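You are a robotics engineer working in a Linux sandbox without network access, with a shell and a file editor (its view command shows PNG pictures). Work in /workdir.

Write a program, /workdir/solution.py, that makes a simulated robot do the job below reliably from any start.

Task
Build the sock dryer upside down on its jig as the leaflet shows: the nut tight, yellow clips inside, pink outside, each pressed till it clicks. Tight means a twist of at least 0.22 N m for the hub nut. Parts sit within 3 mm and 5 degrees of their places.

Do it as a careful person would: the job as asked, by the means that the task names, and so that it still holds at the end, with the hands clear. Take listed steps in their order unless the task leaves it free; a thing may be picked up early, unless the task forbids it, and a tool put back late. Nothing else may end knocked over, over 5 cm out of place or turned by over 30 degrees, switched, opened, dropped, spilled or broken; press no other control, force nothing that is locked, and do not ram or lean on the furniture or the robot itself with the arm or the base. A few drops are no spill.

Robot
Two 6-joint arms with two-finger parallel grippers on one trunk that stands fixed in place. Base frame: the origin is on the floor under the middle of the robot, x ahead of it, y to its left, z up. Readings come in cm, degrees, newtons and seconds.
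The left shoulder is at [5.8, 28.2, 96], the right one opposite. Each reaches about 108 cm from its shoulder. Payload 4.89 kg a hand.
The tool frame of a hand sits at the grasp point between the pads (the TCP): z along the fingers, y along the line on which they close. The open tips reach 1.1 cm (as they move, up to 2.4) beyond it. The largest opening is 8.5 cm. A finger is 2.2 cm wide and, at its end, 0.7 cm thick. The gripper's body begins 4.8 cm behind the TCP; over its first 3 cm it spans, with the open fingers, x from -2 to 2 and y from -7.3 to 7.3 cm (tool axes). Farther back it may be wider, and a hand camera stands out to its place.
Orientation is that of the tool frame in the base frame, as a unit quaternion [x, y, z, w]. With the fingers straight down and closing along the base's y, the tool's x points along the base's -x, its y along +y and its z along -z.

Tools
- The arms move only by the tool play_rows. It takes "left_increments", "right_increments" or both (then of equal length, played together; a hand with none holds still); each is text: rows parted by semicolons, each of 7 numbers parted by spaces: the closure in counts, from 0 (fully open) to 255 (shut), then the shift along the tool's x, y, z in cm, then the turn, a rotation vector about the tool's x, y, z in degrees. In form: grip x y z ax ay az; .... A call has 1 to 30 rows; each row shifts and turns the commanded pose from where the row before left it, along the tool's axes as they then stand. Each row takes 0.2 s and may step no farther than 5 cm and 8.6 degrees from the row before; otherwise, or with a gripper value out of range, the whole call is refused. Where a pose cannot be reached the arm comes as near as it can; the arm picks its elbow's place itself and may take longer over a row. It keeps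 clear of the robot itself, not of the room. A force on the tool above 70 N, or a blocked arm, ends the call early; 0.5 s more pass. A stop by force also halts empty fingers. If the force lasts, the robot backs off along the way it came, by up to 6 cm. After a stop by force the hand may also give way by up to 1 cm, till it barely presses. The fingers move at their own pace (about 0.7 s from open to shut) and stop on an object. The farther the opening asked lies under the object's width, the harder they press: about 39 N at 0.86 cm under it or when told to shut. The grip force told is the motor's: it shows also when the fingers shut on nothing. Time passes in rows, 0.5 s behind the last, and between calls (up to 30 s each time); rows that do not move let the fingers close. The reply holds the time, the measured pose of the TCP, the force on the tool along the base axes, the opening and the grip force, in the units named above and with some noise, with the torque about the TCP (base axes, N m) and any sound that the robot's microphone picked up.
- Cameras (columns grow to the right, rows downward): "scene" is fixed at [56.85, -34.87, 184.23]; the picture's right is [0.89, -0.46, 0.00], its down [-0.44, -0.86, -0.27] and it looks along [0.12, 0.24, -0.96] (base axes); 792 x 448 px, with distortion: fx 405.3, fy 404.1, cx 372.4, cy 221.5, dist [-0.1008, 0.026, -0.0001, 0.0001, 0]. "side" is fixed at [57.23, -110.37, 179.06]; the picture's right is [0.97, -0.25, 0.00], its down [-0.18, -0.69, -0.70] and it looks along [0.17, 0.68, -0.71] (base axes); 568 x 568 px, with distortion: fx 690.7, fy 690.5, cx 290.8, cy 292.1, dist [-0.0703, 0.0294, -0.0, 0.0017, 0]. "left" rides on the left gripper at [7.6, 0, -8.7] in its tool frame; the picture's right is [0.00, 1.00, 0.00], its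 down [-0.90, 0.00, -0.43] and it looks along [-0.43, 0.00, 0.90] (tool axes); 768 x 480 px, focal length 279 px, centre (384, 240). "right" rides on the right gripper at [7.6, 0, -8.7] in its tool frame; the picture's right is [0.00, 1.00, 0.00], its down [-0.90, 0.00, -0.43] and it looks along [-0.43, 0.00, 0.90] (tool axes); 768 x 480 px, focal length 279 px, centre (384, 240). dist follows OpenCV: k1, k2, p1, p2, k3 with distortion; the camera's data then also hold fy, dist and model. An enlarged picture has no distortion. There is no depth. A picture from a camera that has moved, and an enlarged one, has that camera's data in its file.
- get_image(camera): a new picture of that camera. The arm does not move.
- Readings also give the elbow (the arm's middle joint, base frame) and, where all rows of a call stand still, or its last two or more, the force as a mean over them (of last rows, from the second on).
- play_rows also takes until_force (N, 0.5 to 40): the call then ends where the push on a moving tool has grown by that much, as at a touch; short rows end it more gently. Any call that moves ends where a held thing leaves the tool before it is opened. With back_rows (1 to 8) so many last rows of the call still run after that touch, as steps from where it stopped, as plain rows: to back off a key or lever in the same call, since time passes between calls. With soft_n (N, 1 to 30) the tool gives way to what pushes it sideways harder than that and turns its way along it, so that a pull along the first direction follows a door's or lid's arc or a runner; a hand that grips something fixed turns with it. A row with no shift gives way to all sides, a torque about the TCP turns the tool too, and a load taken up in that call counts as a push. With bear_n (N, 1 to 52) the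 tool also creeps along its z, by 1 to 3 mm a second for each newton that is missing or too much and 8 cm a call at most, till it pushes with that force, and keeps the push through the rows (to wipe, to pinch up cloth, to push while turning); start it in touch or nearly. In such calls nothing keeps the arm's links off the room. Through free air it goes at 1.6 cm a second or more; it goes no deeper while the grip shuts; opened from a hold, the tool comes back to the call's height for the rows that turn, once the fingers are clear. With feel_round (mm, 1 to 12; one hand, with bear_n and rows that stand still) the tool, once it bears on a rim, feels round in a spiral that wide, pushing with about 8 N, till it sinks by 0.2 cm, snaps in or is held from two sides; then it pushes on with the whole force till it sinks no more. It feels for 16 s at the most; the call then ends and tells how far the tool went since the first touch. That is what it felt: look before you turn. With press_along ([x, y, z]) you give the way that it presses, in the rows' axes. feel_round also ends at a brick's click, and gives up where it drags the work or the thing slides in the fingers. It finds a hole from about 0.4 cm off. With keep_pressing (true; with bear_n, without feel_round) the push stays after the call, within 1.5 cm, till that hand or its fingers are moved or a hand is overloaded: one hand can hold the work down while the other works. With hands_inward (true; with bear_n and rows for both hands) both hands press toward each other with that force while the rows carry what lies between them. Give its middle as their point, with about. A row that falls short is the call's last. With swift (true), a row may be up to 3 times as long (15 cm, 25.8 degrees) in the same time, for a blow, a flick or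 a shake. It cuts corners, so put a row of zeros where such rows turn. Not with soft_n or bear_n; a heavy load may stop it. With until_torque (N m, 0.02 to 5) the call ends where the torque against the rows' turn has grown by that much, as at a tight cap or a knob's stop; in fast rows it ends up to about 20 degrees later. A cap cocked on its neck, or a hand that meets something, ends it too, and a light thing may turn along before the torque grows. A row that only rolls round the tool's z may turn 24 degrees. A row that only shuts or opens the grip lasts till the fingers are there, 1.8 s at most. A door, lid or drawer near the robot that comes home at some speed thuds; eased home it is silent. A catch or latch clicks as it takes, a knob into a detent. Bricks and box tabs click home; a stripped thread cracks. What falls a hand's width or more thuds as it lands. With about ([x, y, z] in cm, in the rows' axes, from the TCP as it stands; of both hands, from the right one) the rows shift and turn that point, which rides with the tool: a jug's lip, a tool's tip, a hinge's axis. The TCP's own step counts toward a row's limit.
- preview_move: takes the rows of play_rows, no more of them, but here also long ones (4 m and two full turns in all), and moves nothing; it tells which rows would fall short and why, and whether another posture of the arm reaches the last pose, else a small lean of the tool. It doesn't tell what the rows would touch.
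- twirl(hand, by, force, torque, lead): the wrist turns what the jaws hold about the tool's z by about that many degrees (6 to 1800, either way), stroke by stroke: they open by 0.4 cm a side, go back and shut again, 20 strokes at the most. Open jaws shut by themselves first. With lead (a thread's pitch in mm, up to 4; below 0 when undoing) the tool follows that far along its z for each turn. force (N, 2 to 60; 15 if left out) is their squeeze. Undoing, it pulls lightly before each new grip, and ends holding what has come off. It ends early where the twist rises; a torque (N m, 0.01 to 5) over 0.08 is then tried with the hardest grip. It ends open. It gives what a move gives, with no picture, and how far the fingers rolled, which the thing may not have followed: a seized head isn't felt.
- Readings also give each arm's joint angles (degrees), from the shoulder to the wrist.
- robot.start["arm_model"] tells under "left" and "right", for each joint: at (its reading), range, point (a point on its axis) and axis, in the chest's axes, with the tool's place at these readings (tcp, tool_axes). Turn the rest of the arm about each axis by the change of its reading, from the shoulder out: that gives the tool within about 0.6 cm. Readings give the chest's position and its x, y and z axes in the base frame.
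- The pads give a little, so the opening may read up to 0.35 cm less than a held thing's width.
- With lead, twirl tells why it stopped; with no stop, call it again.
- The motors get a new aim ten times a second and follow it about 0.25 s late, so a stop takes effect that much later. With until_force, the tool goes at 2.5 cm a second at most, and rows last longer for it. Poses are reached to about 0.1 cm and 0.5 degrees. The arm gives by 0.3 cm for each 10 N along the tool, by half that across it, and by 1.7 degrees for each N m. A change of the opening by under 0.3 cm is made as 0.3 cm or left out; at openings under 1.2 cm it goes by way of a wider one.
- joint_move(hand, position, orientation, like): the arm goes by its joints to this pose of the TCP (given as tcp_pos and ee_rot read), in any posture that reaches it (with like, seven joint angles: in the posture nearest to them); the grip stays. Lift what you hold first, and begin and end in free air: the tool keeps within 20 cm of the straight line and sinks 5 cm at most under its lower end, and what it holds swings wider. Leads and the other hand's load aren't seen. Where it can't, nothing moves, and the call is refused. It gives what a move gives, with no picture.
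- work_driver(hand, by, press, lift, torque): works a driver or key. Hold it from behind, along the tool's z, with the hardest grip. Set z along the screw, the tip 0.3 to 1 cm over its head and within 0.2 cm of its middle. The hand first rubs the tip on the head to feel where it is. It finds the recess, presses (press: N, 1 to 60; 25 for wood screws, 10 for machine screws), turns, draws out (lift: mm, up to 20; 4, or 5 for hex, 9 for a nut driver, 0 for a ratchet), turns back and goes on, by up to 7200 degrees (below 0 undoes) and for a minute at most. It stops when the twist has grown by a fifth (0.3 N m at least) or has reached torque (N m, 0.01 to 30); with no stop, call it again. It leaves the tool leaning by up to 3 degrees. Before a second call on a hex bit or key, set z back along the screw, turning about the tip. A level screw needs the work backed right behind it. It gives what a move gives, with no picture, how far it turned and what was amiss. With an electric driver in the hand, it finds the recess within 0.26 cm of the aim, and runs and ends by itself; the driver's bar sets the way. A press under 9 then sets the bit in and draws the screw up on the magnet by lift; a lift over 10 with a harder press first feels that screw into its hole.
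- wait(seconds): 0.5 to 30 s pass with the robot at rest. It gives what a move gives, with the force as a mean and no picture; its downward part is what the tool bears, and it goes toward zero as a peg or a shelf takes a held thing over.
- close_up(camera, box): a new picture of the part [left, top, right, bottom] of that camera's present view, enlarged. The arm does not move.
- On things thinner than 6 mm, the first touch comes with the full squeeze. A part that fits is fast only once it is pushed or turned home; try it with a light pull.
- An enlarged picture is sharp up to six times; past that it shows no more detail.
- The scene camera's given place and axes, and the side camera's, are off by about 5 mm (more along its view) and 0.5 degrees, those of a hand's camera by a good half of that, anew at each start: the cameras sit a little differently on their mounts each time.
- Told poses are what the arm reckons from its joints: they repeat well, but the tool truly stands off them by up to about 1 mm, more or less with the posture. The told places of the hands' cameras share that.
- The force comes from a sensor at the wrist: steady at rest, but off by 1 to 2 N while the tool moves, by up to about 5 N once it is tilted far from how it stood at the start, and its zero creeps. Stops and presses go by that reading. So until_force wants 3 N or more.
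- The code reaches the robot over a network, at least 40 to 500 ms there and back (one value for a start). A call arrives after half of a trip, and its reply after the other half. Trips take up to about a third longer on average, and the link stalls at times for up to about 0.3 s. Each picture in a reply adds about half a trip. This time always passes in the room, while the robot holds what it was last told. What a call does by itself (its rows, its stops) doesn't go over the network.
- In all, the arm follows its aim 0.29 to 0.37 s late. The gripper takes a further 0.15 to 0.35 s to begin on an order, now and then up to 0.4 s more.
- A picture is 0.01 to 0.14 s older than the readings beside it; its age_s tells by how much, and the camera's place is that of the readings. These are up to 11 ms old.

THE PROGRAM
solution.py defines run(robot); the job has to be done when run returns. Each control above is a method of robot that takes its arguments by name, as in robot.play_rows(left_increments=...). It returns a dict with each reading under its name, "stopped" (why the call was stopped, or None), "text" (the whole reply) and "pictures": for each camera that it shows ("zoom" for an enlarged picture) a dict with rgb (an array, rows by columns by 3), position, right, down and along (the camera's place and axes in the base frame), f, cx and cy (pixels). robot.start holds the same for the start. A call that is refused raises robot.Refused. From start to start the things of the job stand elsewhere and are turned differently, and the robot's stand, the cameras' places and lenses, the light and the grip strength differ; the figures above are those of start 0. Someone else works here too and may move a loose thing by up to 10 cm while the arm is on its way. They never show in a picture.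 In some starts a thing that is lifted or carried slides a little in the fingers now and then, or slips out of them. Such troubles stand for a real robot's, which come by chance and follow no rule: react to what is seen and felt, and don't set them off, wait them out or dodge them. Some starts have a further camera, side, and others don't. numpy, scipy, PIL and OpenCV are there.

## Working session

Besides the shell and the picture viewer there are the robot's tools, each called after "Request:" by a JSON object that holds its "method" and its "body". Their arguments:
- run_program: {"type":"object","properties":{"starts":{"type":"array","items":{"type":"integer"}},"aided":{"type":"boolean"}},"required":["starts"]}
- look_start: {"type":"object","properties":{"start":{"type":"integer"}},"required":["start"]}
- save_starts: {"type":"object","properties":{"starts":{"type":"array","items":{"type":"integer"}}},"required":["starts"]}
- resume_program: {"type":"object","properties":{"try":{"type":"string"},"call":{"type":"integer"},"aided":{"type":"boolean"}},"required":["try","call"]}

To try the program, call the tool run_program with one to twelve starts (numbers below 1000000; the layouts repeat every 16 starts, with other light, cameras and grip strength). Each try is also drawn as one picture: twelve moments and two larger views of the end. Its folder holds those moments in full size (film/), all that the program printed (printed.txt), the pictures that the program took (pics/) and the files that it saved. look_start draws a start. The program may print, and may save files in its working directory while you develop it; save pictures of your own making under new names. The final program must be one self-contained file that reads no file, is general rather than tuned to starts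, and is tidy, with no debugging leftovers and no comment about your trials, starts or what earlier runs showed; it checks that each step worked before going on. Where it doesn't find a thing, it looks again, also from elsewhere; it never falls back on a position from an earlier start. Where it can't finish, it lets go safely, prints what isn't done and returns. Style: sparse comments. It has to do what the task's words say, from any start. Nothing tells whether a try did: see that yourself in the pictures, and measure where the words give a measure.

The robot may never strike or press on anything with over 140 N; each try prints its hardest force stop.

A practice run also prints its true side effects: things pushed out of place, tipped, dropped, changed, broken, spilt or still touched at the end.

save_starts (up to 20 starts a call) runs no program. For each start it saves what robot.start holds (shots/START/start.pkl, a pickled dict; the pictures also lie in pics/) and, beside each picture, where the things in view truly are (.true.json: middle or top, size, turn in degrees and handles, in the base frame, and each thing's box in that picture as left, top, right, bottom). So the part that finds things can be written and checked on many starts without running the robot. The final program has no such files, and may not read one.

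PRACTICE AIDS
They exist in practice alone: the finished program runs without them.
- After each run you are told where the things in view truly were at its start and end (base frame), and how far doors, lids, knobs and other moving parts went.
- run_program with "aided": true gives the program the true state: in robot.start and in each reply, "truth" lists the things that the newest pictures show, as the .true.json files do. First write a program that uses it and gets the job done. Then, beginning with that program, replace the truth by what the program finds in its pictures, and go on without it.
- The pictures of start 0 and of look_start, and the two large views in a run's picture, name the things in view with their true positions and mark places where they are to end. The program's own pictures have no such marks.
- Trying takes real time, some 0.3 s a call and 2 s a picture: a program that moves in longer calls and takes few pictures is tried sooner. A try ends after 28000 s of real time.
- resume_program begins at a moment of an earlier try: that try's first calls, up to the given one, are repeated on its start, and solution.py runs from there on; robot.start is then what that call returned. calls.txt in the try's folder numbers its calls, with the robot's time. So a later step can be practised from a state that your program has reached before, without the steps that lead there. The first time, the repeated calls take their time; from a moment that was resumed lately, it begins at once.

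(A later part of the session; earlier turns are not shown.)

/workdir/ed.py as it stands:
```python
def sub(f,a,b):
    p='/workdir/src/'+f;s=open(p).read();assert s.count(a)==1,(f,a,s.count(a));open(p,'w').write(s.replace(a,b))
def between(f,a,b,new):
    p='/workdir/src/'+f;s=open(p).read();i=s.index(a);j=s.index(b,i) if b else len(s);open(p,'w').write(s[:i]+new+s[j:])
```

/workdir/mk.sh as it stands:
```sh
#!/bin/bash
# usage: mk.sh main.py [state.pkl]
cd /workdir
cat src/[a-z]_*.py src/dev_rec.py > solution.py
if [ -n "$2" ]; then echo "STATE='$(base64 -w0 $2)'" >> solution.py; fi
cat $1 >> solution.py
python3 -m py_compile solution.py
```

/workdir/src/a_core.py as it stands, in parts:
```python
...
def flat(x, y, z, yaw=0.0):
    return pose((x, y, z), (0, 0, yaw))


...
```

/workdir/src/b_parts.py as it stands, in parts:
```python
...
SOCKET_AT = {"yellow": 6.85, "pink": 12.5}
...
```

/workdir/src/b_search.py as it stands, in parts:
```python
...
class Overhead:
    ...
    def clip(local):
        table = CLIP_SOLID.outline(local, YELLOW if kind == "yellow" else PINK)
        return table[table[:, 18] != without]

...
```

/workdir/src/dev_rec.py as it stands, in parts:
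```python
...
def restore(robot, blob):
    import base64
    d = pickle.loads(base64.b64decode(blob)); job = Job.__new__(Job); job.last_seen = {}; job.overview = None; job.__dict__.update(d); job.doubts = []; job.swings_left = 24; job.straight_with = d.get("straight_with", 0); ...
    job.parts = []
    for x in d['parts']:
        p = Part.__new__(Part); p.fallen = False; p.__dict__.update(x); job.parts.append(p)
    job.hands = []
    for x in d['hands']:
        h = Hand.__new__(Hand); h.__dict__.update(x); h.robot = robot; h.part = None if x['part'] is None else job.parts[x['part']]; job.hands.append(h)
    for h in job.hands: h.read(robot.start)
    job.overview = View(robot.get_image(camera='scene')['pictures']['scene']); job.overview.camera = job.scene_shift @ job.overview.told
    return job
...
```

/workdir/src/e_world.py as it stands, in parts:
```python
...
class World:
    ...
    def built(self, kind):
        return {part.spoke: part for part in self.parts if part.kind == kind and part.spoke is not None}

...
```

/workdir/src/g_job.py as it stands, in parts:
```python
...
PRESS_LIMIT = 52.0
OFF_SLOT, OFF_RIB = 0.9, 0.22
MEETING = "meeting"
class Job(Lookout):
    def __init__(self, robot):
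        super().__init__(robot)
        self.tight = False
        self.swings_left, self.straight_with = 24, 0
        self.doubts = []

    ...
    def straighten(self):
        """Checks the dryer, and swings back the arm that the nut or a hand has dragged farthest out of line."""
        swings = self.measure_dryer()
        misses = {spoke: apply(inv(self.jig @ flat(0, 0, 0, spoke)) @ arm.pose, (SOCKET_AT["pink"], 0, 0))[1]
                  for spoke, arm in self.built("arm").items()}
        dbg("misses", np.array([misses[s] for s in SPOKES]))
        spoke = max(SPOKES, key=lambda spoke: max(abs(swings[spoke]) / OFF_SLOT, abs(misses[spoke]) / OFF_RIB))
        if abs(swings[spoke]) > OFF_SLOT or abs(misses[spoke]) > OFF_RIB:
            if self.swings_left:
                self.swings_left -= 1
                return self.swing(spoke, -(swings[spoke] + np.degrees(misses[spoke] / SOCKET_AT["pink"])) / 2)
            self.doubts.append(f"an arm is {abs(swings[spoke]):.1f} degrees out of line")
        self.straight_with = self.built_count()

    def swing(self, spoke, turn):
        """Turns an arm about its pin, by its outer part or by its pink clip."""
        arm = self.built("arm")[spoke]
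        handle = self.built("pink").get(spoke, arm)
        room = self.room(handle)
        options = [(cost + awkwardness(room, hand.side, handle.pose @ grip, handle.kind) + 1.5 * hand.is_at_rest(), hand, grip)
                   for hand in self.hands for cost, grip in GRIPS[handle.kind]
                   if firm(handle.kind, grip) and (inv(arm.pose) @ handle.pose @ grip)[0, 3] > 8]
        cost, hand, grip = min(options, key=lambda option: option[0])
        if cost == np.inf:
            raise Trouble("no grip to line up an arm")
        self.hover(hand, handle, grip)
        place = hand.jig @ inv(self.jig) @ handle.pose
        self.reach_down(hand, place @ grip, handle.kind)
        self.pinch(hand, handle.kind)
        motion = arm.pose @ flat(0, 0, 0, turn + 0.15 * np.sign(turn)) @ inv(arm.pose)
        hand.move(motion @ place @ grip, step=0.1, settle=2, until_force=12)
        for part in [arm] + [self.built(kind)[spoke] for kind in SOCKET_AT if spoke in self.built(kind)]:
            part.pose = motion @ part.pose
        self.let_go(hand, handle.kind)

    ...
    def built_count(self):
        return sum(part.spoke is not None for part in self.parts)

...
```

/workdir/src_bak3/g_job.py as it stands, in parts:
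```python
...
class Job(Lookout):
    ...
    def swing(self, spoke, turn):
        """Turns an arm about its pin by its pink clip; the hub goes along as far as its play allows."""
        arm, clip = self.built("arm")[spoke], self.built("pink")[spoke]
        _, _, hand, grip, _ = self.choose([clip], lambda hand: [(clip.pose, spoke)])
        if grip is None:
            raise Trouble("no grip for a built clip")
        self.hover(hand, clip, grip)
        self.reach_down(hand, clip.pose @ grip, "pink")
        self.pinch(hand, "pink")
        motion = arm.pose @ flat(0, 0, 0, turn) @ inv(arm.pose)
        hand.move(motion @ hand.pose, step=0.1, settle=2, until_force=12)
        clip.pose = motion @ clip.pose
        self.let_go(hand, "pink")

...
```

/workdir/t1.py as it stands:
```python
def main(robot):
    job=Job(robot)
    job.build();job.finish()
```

```bash
cd /workdir; grep -n "^dryer\|^misses" runs/025_start4/log.txt | cut -c1-130 | head -70; ls runs/025_start4 | head -50
```

```text
335:dryer [-0.029  0.063 -0.95   2.179  1.897  3.059  2.74   0.015  1.593] [0.932 0.848 0.841 0.754 0.697 0.795 0.794 0.722] [ 0.1
336:misses [ 0.299  0.197  0.382  0.284 -0.271  0.142]
349:dryer [-0.015  0.065 -0.983  2.181  2.004  1.041  2.805  0.022  1.617] [0.959 0.902 0.817 0.714 0.712 0.803 0.81  0.73 ] [ 0.1
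350:misses [ 0.286  0.199 -0.075  0.294 -0.264  0.147]
363:dryer [-0.027  0.069 -1.029  2.214  2.044  1.172  1.278  0.147  1.667] [0.959 0.859 0.817 0.738 0.72  0.773 0.817 0.738] [ 0.1
364:misses [ 0.29   0.208 -0.056 -0.06  -0.261  0.144]
375:dryer [-0.029  0.067 -1.036  0.073  2.124  1.105  1.28   0.131  1.714] [0.946 0.848 0.897 0.73  0.72  0.78  0.825 0.714] [ 0.1
376:misses [-0.179  0.224 -0.071 -0.061 -0.268  0.15 ]
387:dryer [ 0.035  0.065 -1.065  0.147  0.846  1.141  1.28   0.124  1.73 ] [0.946 0.848 0.881 0.762 0.712 0.742 0.802 0.73 ] [ 0.1
388:misses [-0.204 -0.126 -0.1   -0.035 -0.213  0.176]
399:dryer [ 0.018  0.063 -1.083  0.183  0.873  1.102  1.298  0.14   0.566] [0.892 0.87  0.889 0.754 0.727 0.758 0.802 0.698] [ 0.1
400:misses [-0.194 -0.107 -0.103 -0.042 -0.231 -0.093]
413:dryer [ 0.004  0.064 -1.089  0.15   0.86   1.074  1.273  0.089  0.561] [0.892 0.902 0.881 0.786 0.727 0.795 0.794 0.714] [ 0.1
414:misses [-0.195 -0.098 -0.105 -0.057 -0.258 -0.101]
427:dryer [ 0.038  0.062 -1.051  0.147  0.787  1.006  1.01   0.08   0.512] [0.932 0.87  0.881 0.786 0.712 0.758 0.802 0.746] [ 0.1
428:misses [-0.204 -0.138 -0.125 -0.086 -0.216 -0.086]
441:dryer [ 0.039  0.06  -1.038  0.195  0.816  1.023  1.     0.13   0.552] [0.919 0.837 0.881 0.778 0.689 0.75  0.825 0.762] [ 0.1
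442:misses [-0.193 -0.129 -0.116 -0.082 -0.201 -0.076]
455:dryer [-0.02   0.063 -1.056  0.204  0.839  0.96   1.01   0.152  0.556] [0.892 0.859 0.897 0.786 0.727 0.75  0.81  0.698] [ 0.1
456:misses [-0.164 -0.07  -0.108 -0.117 -0.26  -0.107]
467:dryer [ 0.073  0.009 -0.428  0.159  0.892  1.04   1.051  0.185  0.581] [0.811 0.88  0.897 0.77  0.697 0.78  0.81  0.738] [ 0.1
468:misses [-0.104  0.011  0.072  0.147  0.002  0.06 ]
481:dryer [ 0.073  0.008 -0.662  0.231  0.914  1.056  1.037  0.241  0.585] [0.797 0.87  0.889 0.762 0.712 0.788 0.802 0.762] [ 0.1
482:misses [-0.151 -0.045  0.016  0.085 -0.045 -0.   ]
495:dryer [ 0.038  0.047 -1.016  0.278  0.877  0.858  1.096  0.427  0.603] [0.716 0.87  0.873 0.778 0.689 0.72  0.802 0.746] [ 0.1
496:misses [-0.18  -0.11  -0.135 -0.045 -0.131 -0.071]
509:dryer [ 0.039  0.061 -1.064  0.171  0.749  0.752  0.939  0.348  0.475] [0.905 0.87  0.889 0.778 0.689 0.75  0.794 0.698] [ 0.1
510:misses [-0.205 -0.151 -0.183 -0.103 -0.16  -0.099]
523:dryer [ 0.045  0.051 -0.982  0.253  0.842  0.791  1.044  0.384  0.567] [0.838 0.815 0.865 0.794 0.705 0.758 0.81  0.746] [ 0.1
524:misses [-0.176 -0.115 -0.148 -0.048 -0.125 -0.063]
537:dryer [ 0.001  0.055 -1.015  0.294  0.799  0.77   0.976  0.343  0.498] [0.865 0.87  0.873 0.77  0.705 0.78  0.794 0.683] [ 0.1
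538:misses [-0.152 -0.089 -0.142 -0.096 -0.186 -0.106]
551:dryer [ 0.019  0.055 -0.93   0.369  0.864  0.818  1.044  0.452  0.606] [0.811 0.902 0.905 0.794 0.72  0.758 0.802 0.754] [ 0.1
552:misses [-0.121 -0.071 -0.119 -0.051 -0.123 -0.051]
565:dryer [ 0.05   0.036 -0.827  0.36   0.856  0.748  1.06   0.387  0.586] [0.838 0.859 0.905 0.794 0.727 0.788 0.817 0.754] [ 0.1
566:misses [-0.129 -0.077 -0.107  0.011 -0.079 -0.029]
579:dryer [ 0.042  0.057 -1.013  0.401  0.837  0.719  1.037  0.413  0.568] [0.838 0.826 0.897 0.762 0.689 0.758 0.81  0.746] [ 0.1
580:misses [-0.146 -0.121 -0.175 -0.063 -0.13  -0.068]
593:dryer [ 0.038  0.061 -1.013  0.32   0.75   0.645  0.947  0.35   0.485] [0.919 0.837 0.881 0.778 0.705 0.758 0.802 0.754] [ 0.1
594:misses [-0.158 -0.136 -0.193 -0.088 -0.147 -0.084]
607:dryer [ 0.04   0.06  -1.052  0.426  0.84   0.732  1.004  0.487  0.57 ] [0.838 0.859 0.897 0.81  0.697 0.735 0.802 0.754] [ 0.1
608:misses [-0.147 -0.128 -0.184 -0.084 -0.125 -0.076]
621:dryer [ 0.04   0.059 -1.008  0.506  0.853  0.746  1.     0.505  0.592] [0.811 0.859 0.889 0.794 0.697 0.712 0.817 0.746] [ 0.1
622:misses [-0.119 -0.114 -0.169 -0.074 -0.111 -0.06 ]
635:dryer [-0.033  0.052 -1.016  0.469  0.844  0.741  0.962  0.6    0.543] [0.851 0.859 0.889 0.81  0.72  0.742 0.802 0.698] [ 0.1
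636:misses [-0.099 -0.046 -0.13  -0.114 -0.164 -0.115]
649:dryer [-0.008  0.059 -1.019  0.467  0.82   0.761  0.919  0.54   0.521] [0.865 0.87  0.897 0.794 0.697 0.727 0.802 0.706] [ 0.1
650:misses [-0.106 -0.076 -0.144 -0.118 -0.153 -0.102]
663:dryer [ 0.039  0.06  -0.906  0.512  0.858  0.808  0.974  0.539  0.582] [0.865 0.859 0.889 0.778 0.697 0.742 0.825 0.762] [ 0.1
664:misses [-0.09  -0.085 -0.129 -0.054 -0.078 -0.036]
1162:dryer [-0.057 -0.002 -0.413  0.552  0.829  1.233  0.818 -1.18   1.018] [0.838 0.815 0.733 0.753 0.747 0.957 0.756 0.779] [ 0.
1163:misses [ 0.04   0.131  0.193  0.045 -0.421  0.085]
calls.txt
film.png
log.txt
printed.txt
solution.py
state_113.pkl
state_132.pkl
state_146.pkl
state_164.pkl
state_191.pkl
state_198.pkl
state_205.pkl
state_218.pkl
state_228.pkl
state_239.pkl
state_249.pkl
state_258.pkl
state_267.pkl
state_277.pkl
state_288.pkl
state_299.pkl
state_310.pkl
state_320.pkl
state_33.pkl
state_330.pkl
state_341.pkl
state_352.pkl
state_363.pkl
state_374.pkl
state_385.pkl
state_396.pkl
state_407.pkl
state_418.pkl
state_429.pkl
state_440.pkl
state_451.pkl
state_462.pkl
state_473.pkl
state_476.pkl
state_496.pkl
state_516.pkl
state_53.pkl
state_537.pkl
state_548.pkl
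state_577.pkl
state_597.pkl
state_608.pkl
state_639.pkl
state_665.pkl
state_684.pkl
```

```bash
cd /workdir; grep -n -A3 "^inspect" runs/025_start4/log.txt | cut -c1-220 | head -40; grep -n "TROUBLE\|SLID" runs/025_start4/log.txt; sed -n '/^inspect yellow/,$p' runs/025_start4/log.txt | head -70 | cut -c1-210
```

```text
11:inspect arm [ 67.755 -42.612  75.5  ] (array([[ -0.185,  -0.002,  -0.983,  69.608],
12-       [  0.983,  -0.001,  -0.185, -48.945],
13-       [ -0.001,  -1.   ,   0.003,  74.744]]), 0.9338345864661655, 665, 'T:est-true [-0.08 -0.09  0.04] yaw -0.3 tilt 89.9/90')
14-plan arm 3.222 right (array([ 4.   , -1.859,  0.6  ]), array([-1.,  0.,  0.]), array([ 0.,  1., -0.]), array([63.88 ,  0.525, 80.57 ]), 'meeting')
--
269:inspect nut [ 71.5 -20.   74. ] (array([[  1.   ,  -0.008,  -0.003,  71.417],
270-       [  0.008,   1.   ,  -0.001, -20.069],
271-       [  0.003,   0.001,   1.   ,  74.072]]), 0.821969696969697, 264, 'T:est-true [-0.09  0.03  0.07] yaw 72.4 tilt 0.2/0')
272-   #174 play_ r t 388.2 [39.97, -37.8, 103.91] F [0.2, -1.1, 0.3] M [0.19, 0.02, 0.0] w 2.36 0.0  
--
783:inspect yellow [86.686 32.32  75.5  ] (array([[ 0.002,  1.   , -0.003, 85.768],
784-       [-1.   ,  0.002, -0.   , 32.497],
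785-       [-0.   ,  0.003,  1.   , 74.576]]), 0.8394160583941606, 274, 'T:est-true [ 0.06 -0.   -0.02] yaw 0.1 tilt 0.2/0')
786-   #557 play_ l t 1321.0 [39.79, 37.92, 103.78] F [0.3, -0.7, 1.6] M [0.13, 0.03, -0.02] w 2.4 0.1  
--
870:inspect yellow [85.034 39.41  75.5  ] (array([[-0.763,  0.018,  0.646, 82.488],
871-       [ 0.646, -0.002,  0.763, 36.448],
872-       [ 0.015,  1.   , -0.01 , 76.352]]), 0.6453089244851259, 437, 'T:est-true [ 0.09 -0.06  0.12] yaw -0.3 tilt 90.6/91')
873-   #617 play_ l t 1413.7 [39.92, 38.04, 104.08] F [0.9, -0.6, 1.5] M [0.11, 0.12, -0.03] w 2.4 0.0  
--
918:inspect yellow [80.67 32.7  75.5 ] (array([[ 0.097,  0.576, -0.812, 85.602],
919-       [ 0.069, -0.818, -0.572, 36.238],
920-       [-0.993, -0.001, -0.119, 76.892]]), 0.7279236276849642, 419, 'T:est-true [ 0.04 -0.11  0.09] yaw 0.5 tilt 96.8/97')
921-   #648 play_ l t 1476.9 [39.87, 38.01, 103.97] F [1.1, 0.8, 1.2] M [-0.09, 0.14, -0.02] w 2.4 0.1  
250:SLID
251:TROUBLE the nut sits askew in the fingers
769:TROUBLE the left hand was stopped on its way
856:TROUBLE the left hand was stopped on its way
903:TROUBLE the yellow clip slipped out
inspect yellow [86.686 32.32  75.5  ] (array([[ 0.002,  1.   , -0.003, 85.768],
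       [-1.   ,  0.002, -0.   , 32.497],
       [-0.   ,  0.003,  1.   , 74.576]]), 0.8394160583941606, 274, 'T:est-true [ 0.06 -0.   -0.02] yaw 0.1 tilt 0.2/0')
   #557 play_ l t 1321.0 [39.79, 37.92, 103.78] F [0.3, -0.7, 1.6] M [0.13, 0.03, -0.02] w 2.4 0.1  
   #558 get_image scene
plan yellow 4.255 left (array([0. , 0. , 5.8]), array([-0.985,  0.   , -0.174]), array([ 0.174,  0.   , -0.985]), array([78.341, -8.135, 75.993]), -90)
   #559 play_ l t 1326.7 [85.68, 32.31, 85.12] F [0.9, -0.6, 1.7] M [0.16, 0.12, -0.04] w 2.8 0.0  
   #560 close_up left
measure yellow [-0.005  0.056 -0.    -0.001  0.004  0.174] 0.899 79 T:est-true [ 0.05  0.05 -0.02] yaw 0.3 tilt 0.2/0
   #561 play_ l t 1327.8 [85.64, 32.6, 84.71] F [0.5, -0.2, 1.9] M [0.11, 0.06, -0.03] w 2.8 0.1  
   #562 play_ l t 1330.2 [85.78, 32.52, 80.33] F [0.1, 0.0, 1.9] M [0.07, 0.01, -0.02] w 2.8 0.1 {'until_force': 5} 
   #563 close_up left
measure yellow [-0.01  -0.013  0.015  0.     0.004  0.041] 0.962 78 T:est-true [ 0.04  0.04 -0.01] yaw 0.3 tilt 0.2/0
   #564 play_ l t 1332.0 [85.73, 32.53, 80.34] F [-2.3, 0.2, 2.2] M [0.08, 0.13, -0.03] w 1.2 46.7  
   #565 play_ l t 1333.1 [85.83, 32.57, 81.81] F [0.4, -0.9, 1.4] M [0.2, 0.04, -0.04] w 1.2 47.2  
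   #566 play_ l t 1337.3 [78.16, -8.19, 83.72] F [0.7, -0.8, 2.1] M [0.2, 0.1, -0.05] w 1.2 47.0  
   #567 get_image left
   #568 close_up left
held yellow [ 0.023 -0.031  0.008 -0.187 -0.655 -0.015] 1.0 29 T:est-true [ 0.1  -0.01 -0.01] yaw -0.7 tilt 0.9/1
base [ 0.054 -0.09   0.002  0.001 -0.001  0.74 ] [0.88, 0.0, 0.96] 169
   #569 play_ l t 1338.7 [78.29, -8.18, 83.21] F [0.4, -0.9, 1.9] M [0.19, 0.06, -0.03] w 1.2 46.6  
   #570 play_ l t 1339.7 [78.4, -8.15, 82.98] F [0.6, -0.1, 1.5] M [0.07, 0.07, -0.03] w 1.2 46.8  
off [0.056 0.029 1.24 ]
   #571 play_ l t 1342.1 [78.3, -8.16, 81.89] F [0.6, -0.5, 3.2] M [0.12, 0.06, -0.03] w 1.2 46.9 {'until_force': 6} ["stopped in row 8 (left hand): the force on the tool changed by as much as was asked; the co
off [-0.044  0.019  0.15 ]
   #572 play_ l t 1343.2 [78.31, -8.16, 81.87] F [-1.3, 0.5, 12.7] M [0.21, 0.14, -0.04] w 1.2 46.6  
   #573 play_ l t 1344.3 [78.33, -8.16, 81.86] F [-3.0, 0.9, 18.4] M [0.27, 0.16, -0.02] w 1.2 46.4  
   #574 play_ l t 1345.4 [78.31, -8.16, 81.75] F [-2.1, 1.2, 21.2] M [0.21, 0.08, -0.02] w 1.2 46.4  ['heard: snap']
pressed [-2.7  1.3 19.7] 0.14 heard: snap
   #575 play_ l t 1346.5 [78.28, -8.17, 81.76] F [1.4, -0.4, 4.4] M [0.05, -0.18, -0.02] w 1.2 46.9  
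   #576 play_ l t 1348.0 [78.16, -8.18, 81.65] F [-0.1, -0.6, 1.1] M [0.13, -0.02, -0.02] w 2.76 0.3  
   #577 play_ l t 1349.7 [78.18, -8.18, 86.43] F [0.2, -0.5, 1.0] M [0.14, 0.02, -0.05] w 2.76 0.0  
checkpoint 577
plan yellow 2.303 left (array([0. , 0. , 5.8]), array([ 0.985, -0.   , -0.174]), array([-0.174,  0.   , -0.985]), array([70.516,  5.628, 75.994]), 150)
   #578 play_ l t 1353.4 [80.22, 37.9, 85.4] F [0.4, -0.8, 2.0] M [0.18, 0.05, -0.04] w 2.76 0.1  
   #579 close_up left
measure yellow [-0.224  0.11   0.005 -0.634  0.043  0.305] 1.0 74 T:est-true [0.09 0.01 0.  ] yaw -0.2 tilt 0.6/0
   #580 play_ l t 1354.4 [80.0, 38.01, 84.73] F [1.2, -1.7, 2.0] M [0.3, 0.15, -0.05] w 2.76 0.1  
   #581 play_ l t 1356.8 [80.11, 38.03, 80.32] F [0.1, -1.2, 2.6] M [0.26, 0.0, -0.02] w 2.76 0.0 {'until_force': 5} 
   #582 close_up left
measure yellow [-0.    -0.01   0.015  0.157 -0.022 -0.017] 1.0 76 T:est-true [ 0.09 -0.    0.02] yaw -0.2 tilt 0.5/0
   #583 play_ l t 1358.7 [80.11, 38.03, 80.34] F [0.2, -1.2, 3.0] M [0.27, 0.02, -0.03] w 1.2 47.1  
   #584 play_ l t 1359.8 [80.08, 38.02, 81.84] F [0.0, -0.3, 1.1] M [0.09, -0.01, -0.05] w 1.2 46.4  
   #585 play_ l t 1362.9 [70.6, 5.6, 83.85] F [-0.4, -1.0, 2.0] M [0.17, 0.02, 0.02] w 1.2 46.9  
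   #586 get_image left
   #587 close_up left
held yellow [-0.022 -0.012 -0.022 -0.056 -0.221 -0.014] 0.929 28 T:est-true [ 0.03  0.02 -0.02] yaw -0.1 tilt 0.6/0
base [-0.012  0.085  0.006 -0.    -0.006  0.834] [1.0, 1.0, 0.81] 178
   #588 play_ l t 1364.3 [70.4, 5.5, 83.28] F [0.2, -1.3, 2.4] M [0.21, 0.09, 0.02] w 1.2 46.9  
   #589 play_ l t 1365.3 [70.53, 5.4, 82.99] F [-0.6, -1.4, 2.3] M [0.22, -0.02, 0.02] w 1.2 47.4  
off [ 0.084 -0.018  1.245]
   #590 play_ l t 1367.7 [70.41, 5.45, 81.89] F [-0.4, -1.0, 4.0] M [0.16, 0.0, 0.01] w 1.2 46.8 {'until_force': 6} ["stopped in row 8 (left hand): the force on the tool changed by as much as was asked; the com
off [-0.037 -0.016  0.145]
   #591 play_ l t 1368.8 [70.42, 5.44, 81.87] F [-2.8, -0.3, 14.9] M [0.26, 0.11, 0.03] w 1.2 47.0  
   #592 play_ l t 1369.8 [70.4, 5.46, 81.86] F [-0.9, -1.3, 20.0] M [0.17, 0.03, 0.02] w 1.2 46.8  
   #593 play_ l t 1371.0 [70.4, 5.44, 81.85] F [-2.1, 1.1, 25.9] M [0.19, 0.14, 0.01] w 1.2 46.8  
   #594 play_ l t 1372.0 [70.37, 5.46, 81.77] F [-4.6, 0.1, 30.2] M [0.16, 0.03, 0.03] w 1.2 46.7  ['heard: snap']
pressed [-4.   1.5 27.9] 0.12 heard: snap
   #595 play_ l t 1373.1 [70.33, 5.49, 81.76] F [1.7, -1.6, 3.7] M [-0.03, -0.1, -0.01] w 1.2 46.7  
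   #596 play_ l t 1374.6 [70.3, 5.51, 81.73] F [0.2, -0.4, 2.6] M [0.08, 0.09, -0.01] w 2.76 0.1  
   #597 play_ l t 1376.3 [70.27, 5.54, 86.54] F [-0.6, -0.9, 1.8] M [0.14, -0.04, 0.0] w 2.76 0.1  
checkpoint 597
plan yellow 2.946 left (array([0. , 0. , 5.8]), array([-0.985,  0.   , -0.174]), array([ 0.174,  0.   , -0.985]), array([70.482, -3.539, 75.994]), -150)
   #598 play_ l t 1380.6 [85.94, 37.76, 85.38] F [0.6, 0.6, 1.7] M [-0.12, 0.07, 0.0] w 2.76 0.0  
   #599 close_up left
measure yellow [-0.219  0.149 -0.006  0.767 -0.016  0.425] 1.0 74 T:est-true [ 0.1  -0.   -0.01] yaw -0.0 tilt 0.8/0
   #600 play_ l t 1381.7 [85.7, 38.05, 84.63] F [0.6, 0.0, 2.1] M [-0.05, 0.08, 0.01] w 2.76 0.1  
   #601 play_ l t 1384.1 [85.69, 37.97, 80.47] F [1.2, 0.3, 2.6] M [-0.11, 0.16, 0.03] w 2.76 0.0 {'until_force': 5} 
   #602 close_up left
measure yellow [ 0.003 -0.028  0.006  0.403 -0.048 -0.074] 1.0 74 T:est-true [ 0.1  -0.03 -0.  ] yaw -0.1 tilt 1.2/0
```

```bash
cd /workdir; sed -n '870,960p' runs/025_start4/log.txt | cut -c1-200
```

```text
inspect yellow [85.034 39.41  75.5  ] (array([[-0.763,  0.018,  0.646, 82.488],
       [ 0.646, -0.002,  0.763, 36.448],
       [ 0.015,  1.   , -0.01 , 76.352]]), 0.6453089244851259, 437, 'T:est-true [ 0.09 -0.06  0.12] yaw -0.3 tilt 90.6/91')
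   #617 play_ l t 1413.7 [39.92, 38.04, 104.08] F [0.9, -0.6, 1.5] M [0.11, 0.12, -0.03] w 2.4 0.0  
   #618 get_image scene
plan yellow 8.834 left (array([-0.   ,  2.347,  4.905]), array([-0.   ,  0.5  , -0.866]), array([ 0.   , -0.866, -0.5  ]), array([85.917, 37.851, 74.6  ]), None)
   #619 play_ l t 1419.3 [85.64, 40.36, 83.42] F [1.5, 0.5, 1.6] M [0.12, 0.06, -0.11] w 2.8 0.1  
   #620 close_up left
measure yellow [-0.079 -0.003  0.006  0.     0.     0.701] 0.767 133 T:est-true [ 0.01 -0.06  0.12] yaw 0.4 tilt 90.6/91
   #621 play_ l t 1420.3 [85.68, 40.22, 82.93] F [0.8, 0.6, 1.4] M [0.09, -0.03, -0.08] w 2.8 0.1  
   #622 play_ l t 1422.7 [85.54, 40.18, 78.68] F [1.2, 1.0, 2.3] M [0.1, -0.02, -0.07] w 2.8 0.0 {'until_force': 5} 
   #623 close_up left
measure yellow [ 0.014 -0.001  0.007 -0.001 -0.     0.021] 0.759 133 T:est-true [ 0.02 -0.06  0.13] yaw 0.4 tilt 90.6/91
   #624 play_ l t 1424.3 [85.54, 40.18, 78.68] F [0.9, 1.1, 2.2] M [0.08, -0.05, -0.06] w 1.56 46.4  
   #625 play_ l t 1425.4 [85.57, 40.17, 80.16] F [1.3, 0.4, 1.2] M [0.13, 0.04, -0.13] w 1.56 43.0  
   #626 play_ l t 1430.7 [85.91, 40.26, 81.42] F [-0.1, -0.5, 2.8] M [0.49, -0.03, -0.02] w 1.56 46.8  
   #627 get_image left
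   #628 close_up left
held yellow [-0.018 -0.018 -0.02   0.245 -0.849 -0.06 ] 0.781 105 T:est-true [0.07 0.06 0.08] yaw 0.9 tilt 0.8/0
slid 0.779 104 [-0.007 -0.018 -0.024] [ 0.29  -1.022 -0.116] T:est-true [0.07 0.05 0.08] yaw 0.8 tilt 1.0/0
base [-0.152  0.261 -0.048 -0.018  0.016  0.508] [0.92, 0.0, 0.0] 190
   #629 play_ l t 1432.3 [85.59, 40.1, 80.98] F [-0.4, -1.1, 2.9] M [0.53, -0.04, 0.02] w 1.56 47.0  
   #630 play_ l t 1433.3 [85.59, 40.09, 80.65] F [0.0, -1.0, 3.4] M [0.59, -0.01, -0.02] w 1.56 46.7  
off [-0.044  0.042  1.21 ]
   #631 play_ l t 1434.8 [85.6, 40.0, 80.48] F [-0.6, -1.1, 2.9] M [0.52, -0.05, 0.04] w 1.56 47.1 {'until_force': 6} ["stopped in row 4 (left hand): the force on the tool changed by as much as was as
off [-0.026 -0.076  1.053]
   #632 play_ l t 1438.4 [85.67, 40.13, 80.51] F [-0.2, -1.0, 6.0] M [0.49, 0.02, -0.07] w 1.56 46.6 {'bear_n': 4, 'press_along': [0.859, -0.001, 0.511]} 
stir 0.07 [0.049 0.079 1.071]
   #633 play_ l t 1442.1 [85.6, 40.06, 80.51] F [-0.7, -0.3, 3.1] M [0.47, -0.06, 0.05] w 1.56 47.2 {'bear_n': 4, 'press_along': [0.857, 0.002, 0.516]} 
stir 0.13 [-0.014  0.015  1.069]
   #634 play_ l t 1445.8 [85.62, 40.05, 80.49] F [-0.1, -1.3, 3.1] M [0.53, -0.04, -0.03] w 1.56 47.0 {'bear_n': 4, 'press_along': [0.856, 0.001, 0.517]} 
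stir 0.2 [-0.014 -0.032  1.066]
   #635 play_ l t 1448.7 [85.6, 39.75, 80.47] F [-0.5, -0.5, 3.1] M [0.5, -0.05, 0.02] w 0.0 37.6 {'bear_n': 4, 'press_along': [0.86, 0.0, 0.51]} ['stopped in row 12 (left hand): the held thing left t
TROUBLE the yellow clip slipped out
   #636 wait r t 1449.8 [40.19, -37.97, 104.18] F [0.2, -0.5, 0.5] M [0.09, 0.02, 0.01] w 2.36 0.0 {'seconds': 0.5} 
   #637 play_ l t 1451.5 [85.6, 39.76, 80.49] F [-0.9, -0.2, 3.1] M [0.48, -0.08, 0.09] w 2.4 0.0  
   #638 play_ l t 1452.8 [85.6, 39.77, 84.47] F [0.0, -1.6, 3.1] M [0.59, -0.01, -0.06] w 2.4 0.1  
   #639 wait r t 1453.9 [40.19, -37.97, 104.18] F [0.3, -0.3, 0.2] M [0.05, 0.03, 0.02] w 2.36 0.1 {'seconds': 0.5} 
checkpoint 639
   #640 play_ l t 1458.4 [88.97, 37.22, 89.05] F [0.7, 0.1, 1.7] M [0.0, 0.09, -0.04] w 2.4 0.0  
   #641 get_image left
spots yellow [85.562 37.43  74.   ] [array([80.67, 32.7 , 75.5 ])]
   #642 play_ l t 1462.8 [80.91, 31.74, 90.54] F [0.4, 0.4, 2.1] M [-0.02, 0.06, -0.03] w 2.4 0.1  
   #643 close_up left
   #644 play_ l t 1466.6 [79.65, 32.85, 90.59] F [0.5, 0.3, 2.2] M [-0.02, 0.04, -0.04] w 2.4 0.1  
   #645 close_up left
   #646 play_ l t 1470.4 [81.17, 33.5, 90.58] F [1.0, 0.4, 2.6] M [-0.05, 0.12, -0.02] w 2.4 0.0  
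   #647 close_up left
inspect yellow [80.67 32.7  75.5 ] (array([[ 0.097,  0.576, -0.812, 85.602],
       [ 0.069, -0.818, -0.572, 36.238],
       [-0.993, -0.001, -0.119, 76.892]]), 0.7279236276849642, 419, 'T:est-true [ 0.04 -0.11  0.09] yaw 0.5 tilt 96.8/97')
   #648 play_ l t 1476.9 [39.87, 38.01, 103.97] F [1.1, 0.8, 1.2] M [-0.09, 0.14, -0.02] w 2.4 0.1  
   #649 get_image scene
plan yellow 9.117 left (array([-2.256, -0.   ,  4.964]), array([ 0.569, -0.   ,  0.822]), array([ 0.822,  0.   , -0.569]), array([80.273, 32.396, 74.6  ]), None)
   #650 play_ l t 1482.3 [81.3, 33.03, 83.3] F [-1.3, -0.3, 4.9] M [-0.31, 0.31, 0.02] w 2.8 0.1  
   #651 close_up left
measure yellow [ 0.052  0.051 -0.015 -0.001  0.003  0.155] 0.893 84 T:est-true [ 0.09 -0.06  0.07] yaw 0.7 tilt 96.8/97
   #652 play_ l t 1483.3 [81.39, 33.25, 82.83] F [-0.6, 0.3, 3.7] M [-0.32, 0.29, 0.02] w 2.8 0.1  
   #653 play_ l t 1485.7 [81.38, 33.34, 78.59] F [-0.9, -0.2, 4.7] M [-0.32, 0.33, 0.04] w 2.8 0.0 {'until_force': 5} 
   #654 close_up left
measure yellow [-0.002  0.018 -0.038 -0.002  0.004 -0.161] 1.0 87 T:est-true [ 0.09 -0.04  0.04] yaw 0.5 tilt 96.8/97
   #655 play_ l t 1487.4 [81.37, 33.34, 78.6] F [-1.2, -0.1, 5.3] M [-0.35, 0.33, 0.01] w 1.2 46.9  
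   #656 play_ l t 1488.5 [81.34, 33.32, 80.05] F [-0.6, 0.2, 3.9] M [-0.32, 0.29, -0.01] w 1.2 46.9  
   #657 play_ l t 1494.0 [80.36, 34.79, 81.57] F [-0.3, -0.8, 2.8] M [0.47, -0.06, 0.01] w 1.2 46.7  
   #658 get_image left
   #659 close_up left
held yellow [ 0.022 -0.012  0.01   0.043 -0.143  0.073] 0.906 32 T:est-true [ 0.12 -0.01  0.04] yaw -0.4 tilt 0.3/1
base [ 0.072  0.261 -0.     0.001 -0.001  0.468] [0.79, 0.0, 0.0] 86
   #660 play_ l t 1495.4 [79.96, 34.86, 80.98] F [0.3, -0.9, 3.5] M [0.59, 0.01, -0.06] w 1.2 46.8  
   #661 play_ l t 1496.5 [79.98, 34.75, 80.87] F [-0.8, -1.5, 3.5] M [0.63, -0.08, 0.05] w 1.2 46.9  
off [-0.    -0.063  1.33 ]
   #662 play_ l t 1499.2 [79.97, 34.78, 79.49] F [-0.5, -0.6, 3.8] M [0.55, -0.05, 0.01] w 1.2 46.9 {'until_force': 6} ["stopped in row 9 (left hand): the force on the tool changed by as much as was a
off [-0.042 -0.033 -0.05 ]
   #663 play_ l t 1500.7 [79.97, 34.78, 79.49] F [-0.4, -0.8, 3.2] M [0.53, -0.04, 0.02] w 2.76 0.0  
   #664 play_ l t 1502.4 [79.96, 34.79, 84.3] F [-1.4, -0.7, 2.8] M [0.46, -0.12, 0.11] w 2.76 0.1  
   #665 close_up left
measure yellow [ 0.051 -0.029 -0.001 -0.141  0.02   0.412] 1.0 83 T:est-true [ 0.16  0.02 -0.  ] yaw -0.6 tilt 0.1/0
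checkpoint 665
plan yellow 2.483 left (array([0. , 0. , 5.8]), array([-0.985,  0.   , -0.174]), array([ 0.174,  0.   , -0.985]), array([70.482, -3.539, 75.994]), -150)
   #666 play_ l t 1509.2 [79.96, 32.48, 85.18] F [0.3, -1.1, 1.7] M [0.22, 0.02, -0.05] w 2.76 0.0  
   #667 close_up left
measure yellow [-0.034  0.028  0.002 -0.688  0.009  0.016] 0.973 74 T:est-true [ 0.13  0.05 -0.  ] yaw -0.6 tilt 0.8/0
   #668 play_ l t 1510.3 [79.99, 32.47, 84.68] F [0.3, 0.0, 1.5] M [0.07, 0.03, -0.04] w 2.76 0.0  
   #669 play_ l t 1512.7 [79.98, 32.48, 80.41] F [0.1, -1.1, 2.4] M [0.25, 0.0, -0.03] w 2.76 0.0 {'until_force': 5} 
   #670 close_up left
measure yellow [-0.008  0.017  0.011  0.205 -0.028  0.092] 1.0 74 T:est-true [0.12 0.06 0.01] yaw -0.5 tilt 0.6/0
   #671 play_ l t 1514.5 [79.99, 32.48, 80.43] F [0.1, -0.9, 2.6] M [0.22, -0.01, -0.04] w 1.2 46.6  
   #672 play_ l t 1515.6 [80.03, 32.46, 81.9] F [0.5, -0.1, 1.5] M [0.09, 0.05, -0.06] w 1.2 47.0  
   #673 play_ l t 1519.8 [70.34, -3.46, 83.8] F [1.1, -0.6, 1.5] M [0.15, 0.09, -0.07] w 1.2 47.1  
   #674 get_image left
   #675 close_up left
```

```bash
cd /workdir; cp -r src src_bak4; python3 - <<'F'
from ed import *
sub('g_job.py','OFF_SLOT, OFF_RIB = 0.9, 0.22','OFF_SLOT, OFF_RIB = 1.15, 0.25')
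sub('g_job.py','        self.swings_left, self.straight_with = 24, 0\n','        self.swings, self.straight_with = [], 0\n')
between('g_job.py','        if abs(swings[spoke]) > OFF_SLOT or','    def swing(self','''        if abs(swings[spoke]) > OFF_SLOT or abs(misses[spoke]) > OFF_RIB:
            if len(self.swings) < 16:
                turn = -(swings[spoke] + np.degrees(misses[spoke] / SOCKET_AT["pink"])) / 2
                shortfalls = [wanted for other, wanted in self.swings + [(spoke, turn)] if other == spoke][1:]
                self.swings.append((spoke, turn))
                return self.swing(spoke, turn + np.clip(0.25 * np.sign(turn) + 0.7 * sum(shortfalls), -1.5, 1.5))
            if self.built("pink"):
                self.doubts.append(f"an arm is {abs(swings[spoke]):.1f} degrees out of line")
        self.swings, self.straight_with = [], self.built_count()

''')
sub('g_job.py','flat(0, 0, 0, turn + 0.15 * np.sign(turn))','flat(0, 0, 0, turn)')
sub('dev_rec.py','job.swings_left = 24;','job.swings = [];')
F
./mk.sh t1.py; df -h /workdir | tail -1; du -sh runs
```

```text
/dev/vda        252G  2.0G   80G   3% /
272M	runs
```

Request:
{"method": "run_program", "body": {"starts": [0,3,5,6], "aided": true}}

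```text
start 0: the program ran to its end; ended at 1324 s after 600 calls; force stops 0; side effects: none; picture: runs/026_start0/film.png
truly, at the start (base frame, cm): dryer arm middle [75.4, 22.4, 74.7], turned -89.0 degrees; dryer arm middle [66.2, -28.5, 74.7], turned -68.0 degrees; dryer arm middle [67.7, 7.2, 74.7], turned 31.0 degrees; dryer arm middle [68.7, -53.1, 74.7], turned -155.0 degrees; dryer arm middle [70.3, 21.4, 74.7], turned 101.0 degrees; dryer arm middle [74.7, -36.7, 74.7], turned -98.0 degrees; hub nut middle [108.1, 24.8, 75.2], turned 168.0 degrees; yellow sock clip middle [80.0, 28.0, 78.0], turned -90.0 degrees; yellow sock clip middle [80.0, 22.5, 78.0], turned -90.0 degrees; yellow sock clip middle [80.0, 17.0, 78.0], turned -90.0 degrees; yellow sock clip middle [85.6, 28.0, 78.0], turned -90.0 degrees; yellow sock clip middle [85.6, 22.5, 78.0], turned -90.0 degrees; yellow sock clip middle [85.6, 17.0, 78.0], turned -90.0 degrees; pink sock clip middle [80.0, -35.0, 78.0], turned -90.0 degrees; pink sock clip middle [80.0, -40.5, 78.0], turned -90.0 degrees; pink sock clip middle [80.0, -46.0, 78.0], turned -90.0 degrees
truly, at the end (base frame, cm): dryer arm middle [85.8, -4.6, 76.3], turned 30.0 degrees; dryer arm middle [70.6, -13.5, 76.3], turned -150.0 degrees; dryer arm middle [78.1, -0.3, 76.3], turned 90.0 degrees; dryer arm middle [78.3, -17.8, 76.3], turned -89.0 degrees; dryer arm middle [70.6, -4.7, 76.3], turned 151.0 degrees; dryer arm middle [85.8, -13.3, 76.3], turned -29.0 degrees; hub nut middle [78.2, -9.0, 78.0], turned 71.0 degrees; yellow sock clip middle [70.3, -4.6, 79.4], turned 150.0 degrees; yellow sock clip middle [78.1, 0.1, 79.4], turned -90.0 degrees; yellow sock clip middle [86.1, -13.5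, 79.4], turned 151.0 degrees; yellow sock clip middle [70.3, -13.6, 79.4], turned 31.0 degrees; yellow sock clip middle [78.3, -18.1, 79.4], turned 92.0 degrees; yellow sock clip middle [86.1, -4.5, 79.4], turned 30.0 degrees; pink sock clip middle [91.0, -16.2, 79.4], turned 151.0 degrees; pink sock clip middle [78.3, -23.7, 79.4], turned 90.0 degrees; pink sock clip middle [65.5, -16.5, 79.4], turned 30.0 degrees
Trouble: the left hand was stopped on its way.
The dryer is built.

start 3: the program ran to its end; ended at 1184 s after 590 calls; force stops 0; side effects: none; picture: runs/026_start3/film.png
truly, at the start (base frame, cm): dryer arm middle [72.7, 20.7, 74.7], turned -128.0 degrees; dryer arm middle [105.7, -39.1, 74.7], turned -27.0 degrees; dryer arm middle [64.1, 0.4, 74.7], turned -92.0 degrees; dryer arm middle [73.7, -44.2, 74.7], turned 160.0 degrees; dryer arm middle [102.4, 28.5, 74.7], turned 80.0 degrees; dryer arm middle [72.6, -28.1, 74.7], turned 107.0 degrees; hub nut middle [101.1, 13.7, 75.2], turned 108.0 degrees; yellow sock clip middle [85.0, 33.0, 78.0], turned -90.0 degrees; yellow sock clip middle [85.0, 27.5, 78.0], turned -90.0 degrees; yellow sock clip middle [85.0, 22.0, 78.0], turned -90.0 degrees; yellow sock clip middle [90.6, 33.0, 78.0], turned -90.0 degrees; yellow sock clip middle [90.6, 27.5, 78.0], turned -90.0 degrees; yellow sock clip middle [90.6, 22.0, 78.0], turned -90.0 degrees; pink sock clip middle [85.0, -30.0, 78.0], turned -90.0 degrees; pink sock clip middle [85.0, -35.5, 78.0], turned -90.0 degrees; pink sock clip middle [85.0, -41.0, 78.0], turned -90.0 degrees
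truly, at the end (base frame, cm): dryer arm middle [90.9, 0.3, 76.3], turned 30.0 degrees; dryer arm middle [83.3, 4.7, 76.3], turned 90.0 degrees; dryer arm middle [75.7, 0.4, 76.3], turned 150.0 degrees; dryer arm middle [75.7, -8.4, 76.3], turned -150.0 degrees; dryer arm middle [90.9, -8.4, 76.3], turned -30.0 degrees; dryer arm middle [83.3, -12.8, 76.3], turned -90.0 degrees; hub nut middle [83.3, -4.0, 78.0], turned 99.0 degrees; yellow sock clip middle [75.4, 0.5, 79.4], turned -30.0 degrees; yellow sock clip middle [83.3, 5.1, 79.4], turned -90.0 degrees; yellow sock clip middle [91.2, -8.5, 79.4], turned 150.0 degrees; yellow sock clip middle [75.4, -8.5, 79.4], turned 29.0 degrees; yellow sock clip middle [83.3, -13.1, 79.4], turned 90.0 degrees; yellow sock clip middle [91.2, 0.5, 79.4], turned 31.0 degrees; pink sock clip middle [96.0, -11.3, 79.4], turned 149.0 degrees; pink sock clip middle [83.3, -18.7, 79.4], turned 90.0 degrees; pink sock clip middle [70.5, 3.3, 79.4], turned -29.0 degrees
Trouble: the hub nut isn't where it was.
The dryer is built.

start 5: the program ran to its end; ended at 1183 s after 586 calls; force stops 0; side effects: none; picture: runs/026_start5/film.png
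truly, at the start (base frame, cm): dryer arm middle [71.7, 7.8, 74.7], turned 54.0 degrees; dryer arm middle [111.1, -32.5, 74.7], turned -1.0 degrees; dryer arm middle [77.2, 23.6, 74.7], turned -59.0 degrees; dryer arm middle [68.6, -27.3, 74.7], turned -95.0 degrees; dryer arm middle [74.8, 38.3, 74.7], turned -49.0 degrees; dryer arm middle [74.9, -53.0, 74.7], turned 175.0 degrees; hub nut middle [96.7, 10.2, 75.2], turned -98.0 degrees; yellow sock clip middle [85.0, 28.0, 78.0], turned -90.0 degrees; yellow sock clip middle [85.0, 22.5, 78.0], turned -90.0 degrees; yellow sock clip middle [85.0, 17.0, 78.0], turned -90.0 degrees; yellow sock clip middle [90.6, 28.0, 78.0], turned -90.0 degrees; yellow sock clip middle [90.6, 22.5, 78.0], turned -90.0 degrees; yellow sock clip middle [90.6, 17.0, 78.0], turned -90.0 degrees; pink sock clip middle [85.0, -35.0, 78.0], turned -90.0 degrees; pink sock clip middle [85.0, -40.5, 78.0], turned -90.0 degrees; pink sock clip middle [85.0, -46.0, 78.0], turned -90.0 degrees
truly, at the end (base frame, cm): dryer arm middle [83.2, -0.3, 76.3], turned 91.0 degrees; dryer arm middle [75.7, -4.7, 76.3], turned 150.0 degrees; dryer arm middle [90.9, -13.5, 76.3], turned -30.0 degrees; dryer arm middle [75.7, -13.4, 76.3], turned -150.0 degrees; dryer arm middle [90.9, -4.6, 76.3], turned 30.0 degrees; dryer arm middle [83.3, -17.9, 76.3], turned -90.0 degrees; hub nut middle [83.3, -9.0, 78.0], turned -77.0 degrees; yellow sock clip middle [75.4, -4.6, 79.4], turned 150.0 degrees; yellow sock clip middle [83.2, 0.0, 79.4], turned -90.0 degrees; yellow sock clip middle [91.1, -4.5, 79.4], turned -150.0 degrees; yellow sock clip middle [75.4, -13.6, 79.4], turned 30.0 degrees; yellow sock clip middle [83.3, -18.2, 79.4], turned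 90.0 degrees; yellow sock clip middle [91.2, -13.6, 79.4], turned -31.0 degrees; pink sock clip middle [96.1, -16.4, 79.4], turned 150.0 degrees; pink sock clip middle [83.2, 5.6, 79.4], turned 91.0 degrees; pink sock clip middle [70.5, -16.4, 79.4], turned 29.0 degrees
Trouble: the right hand was stopped on its way.
The dryer is built.

start 6: the program ran to its end; ended at 1400 s after 735 calls; force stops 0; side effects: none; picture: runs/026_start6/film.png
truly, at the start (base frame, cm): dryer arm middle [101.5, 32.4, 74.7], turned 69.0 degrees; dryer arm middle [64.3, -32.5, 74.7], turned -109.0 degrees; dryer arm middle [64.7, 33.1, 74.7], turned 66.0 degrees; dryer arm middle [73.3, -25.7, 74.7], turned 80.0 degrees; dryer arm middle [72.2, 31.3, 74.7], turned 80.0 degrees; dryer arm middle [60.2, -1.6, 74.7], turned 95.0 degrees; hub nut middle [95.0, 17.7, 75.2], turned -129.0 degrees; yellow sock clip middle [80.0, 38.0, 78.0], turned -90.0 degrees; yellow sock clip middle [80.0, 32.5, 78.0], turned -90.0 degrees; yellow sock clip middle [80.0, 27.0, 78.0], turned -90.0 degrees; yellow sock clip middle [85.6, 38.0, 78.0], turned -90.0 degrees; yellow sock clip middle [85.6, 32.5, 78.0], turned -90.0 degrees; yellow sock clip middle [85.6, 27.0, 78.0], turned -90.0 degrees; pink sock clip middle [80.0, -25.0, 78.0], turned -90.0 degrees; pink sock clip middle [80.0, -30.5, 78.0], turned -90.0 degrees; pink sock clip middle [80.0, -36.0, 78.0], turned -90.0 degrees
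truly, at the end (base frame, cm): dryer arm middle [85.9, -3.4, 76.5], turned -30.0 degrees; dryer arm middle [78.3, -7.9, 76.3], turned -90.0 degrees; dryer arm middle [78.2, 9.7, 76.3], turned 91.0 degrees; dryer arm middle [70.7, -3.5, 76.4], turned -149.0 degrees; dryer arm middle [85.9, 5.4, 76.4], turned 30.0 degrees; dryer arm middle [70.7, 5.2, 76.3], turned 151.0 degrees; hub nut middle [78.3, 1.0, 78.1], turned 14.0 degrees; yellow sock clip middle [70.4, 5.4, 79.5], turned -29.0 degrees; yellow sock clip middle [78.3, -8.1, 79.4], turned 93.0 degrees; yellow sock clip middle [86.2, -3.6, 79.6], turned 151.0 degrees; yellow sock clip middle [70.5, -3.6, 79.5], turned 30.0 degrees; yellow sock clip middle [78.2, 10.0, 79.4], turned -90.0 degrees; yellow sock clip middle [86.2, 5.6, 79.5], turned -150.0 degrees; pink sock clip middle [91.0, 8.4, 79.4], turned -150.0 degrees; pink sock clip middle [78.2, 15.6, 79.4], turned -89.0 degrees; pink sock clip middle [65.5, 8.2, 79.4], turned -29.0 degrees
Trouble: the right hand was stopped on its way.
Trouble: the left hand was stopped on its way.
Trouble: no free place for the arm.
Not done: a yellow clip stands in its socket, but no click was heard; a pink clip stands in its socket, but no click was heard.
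```

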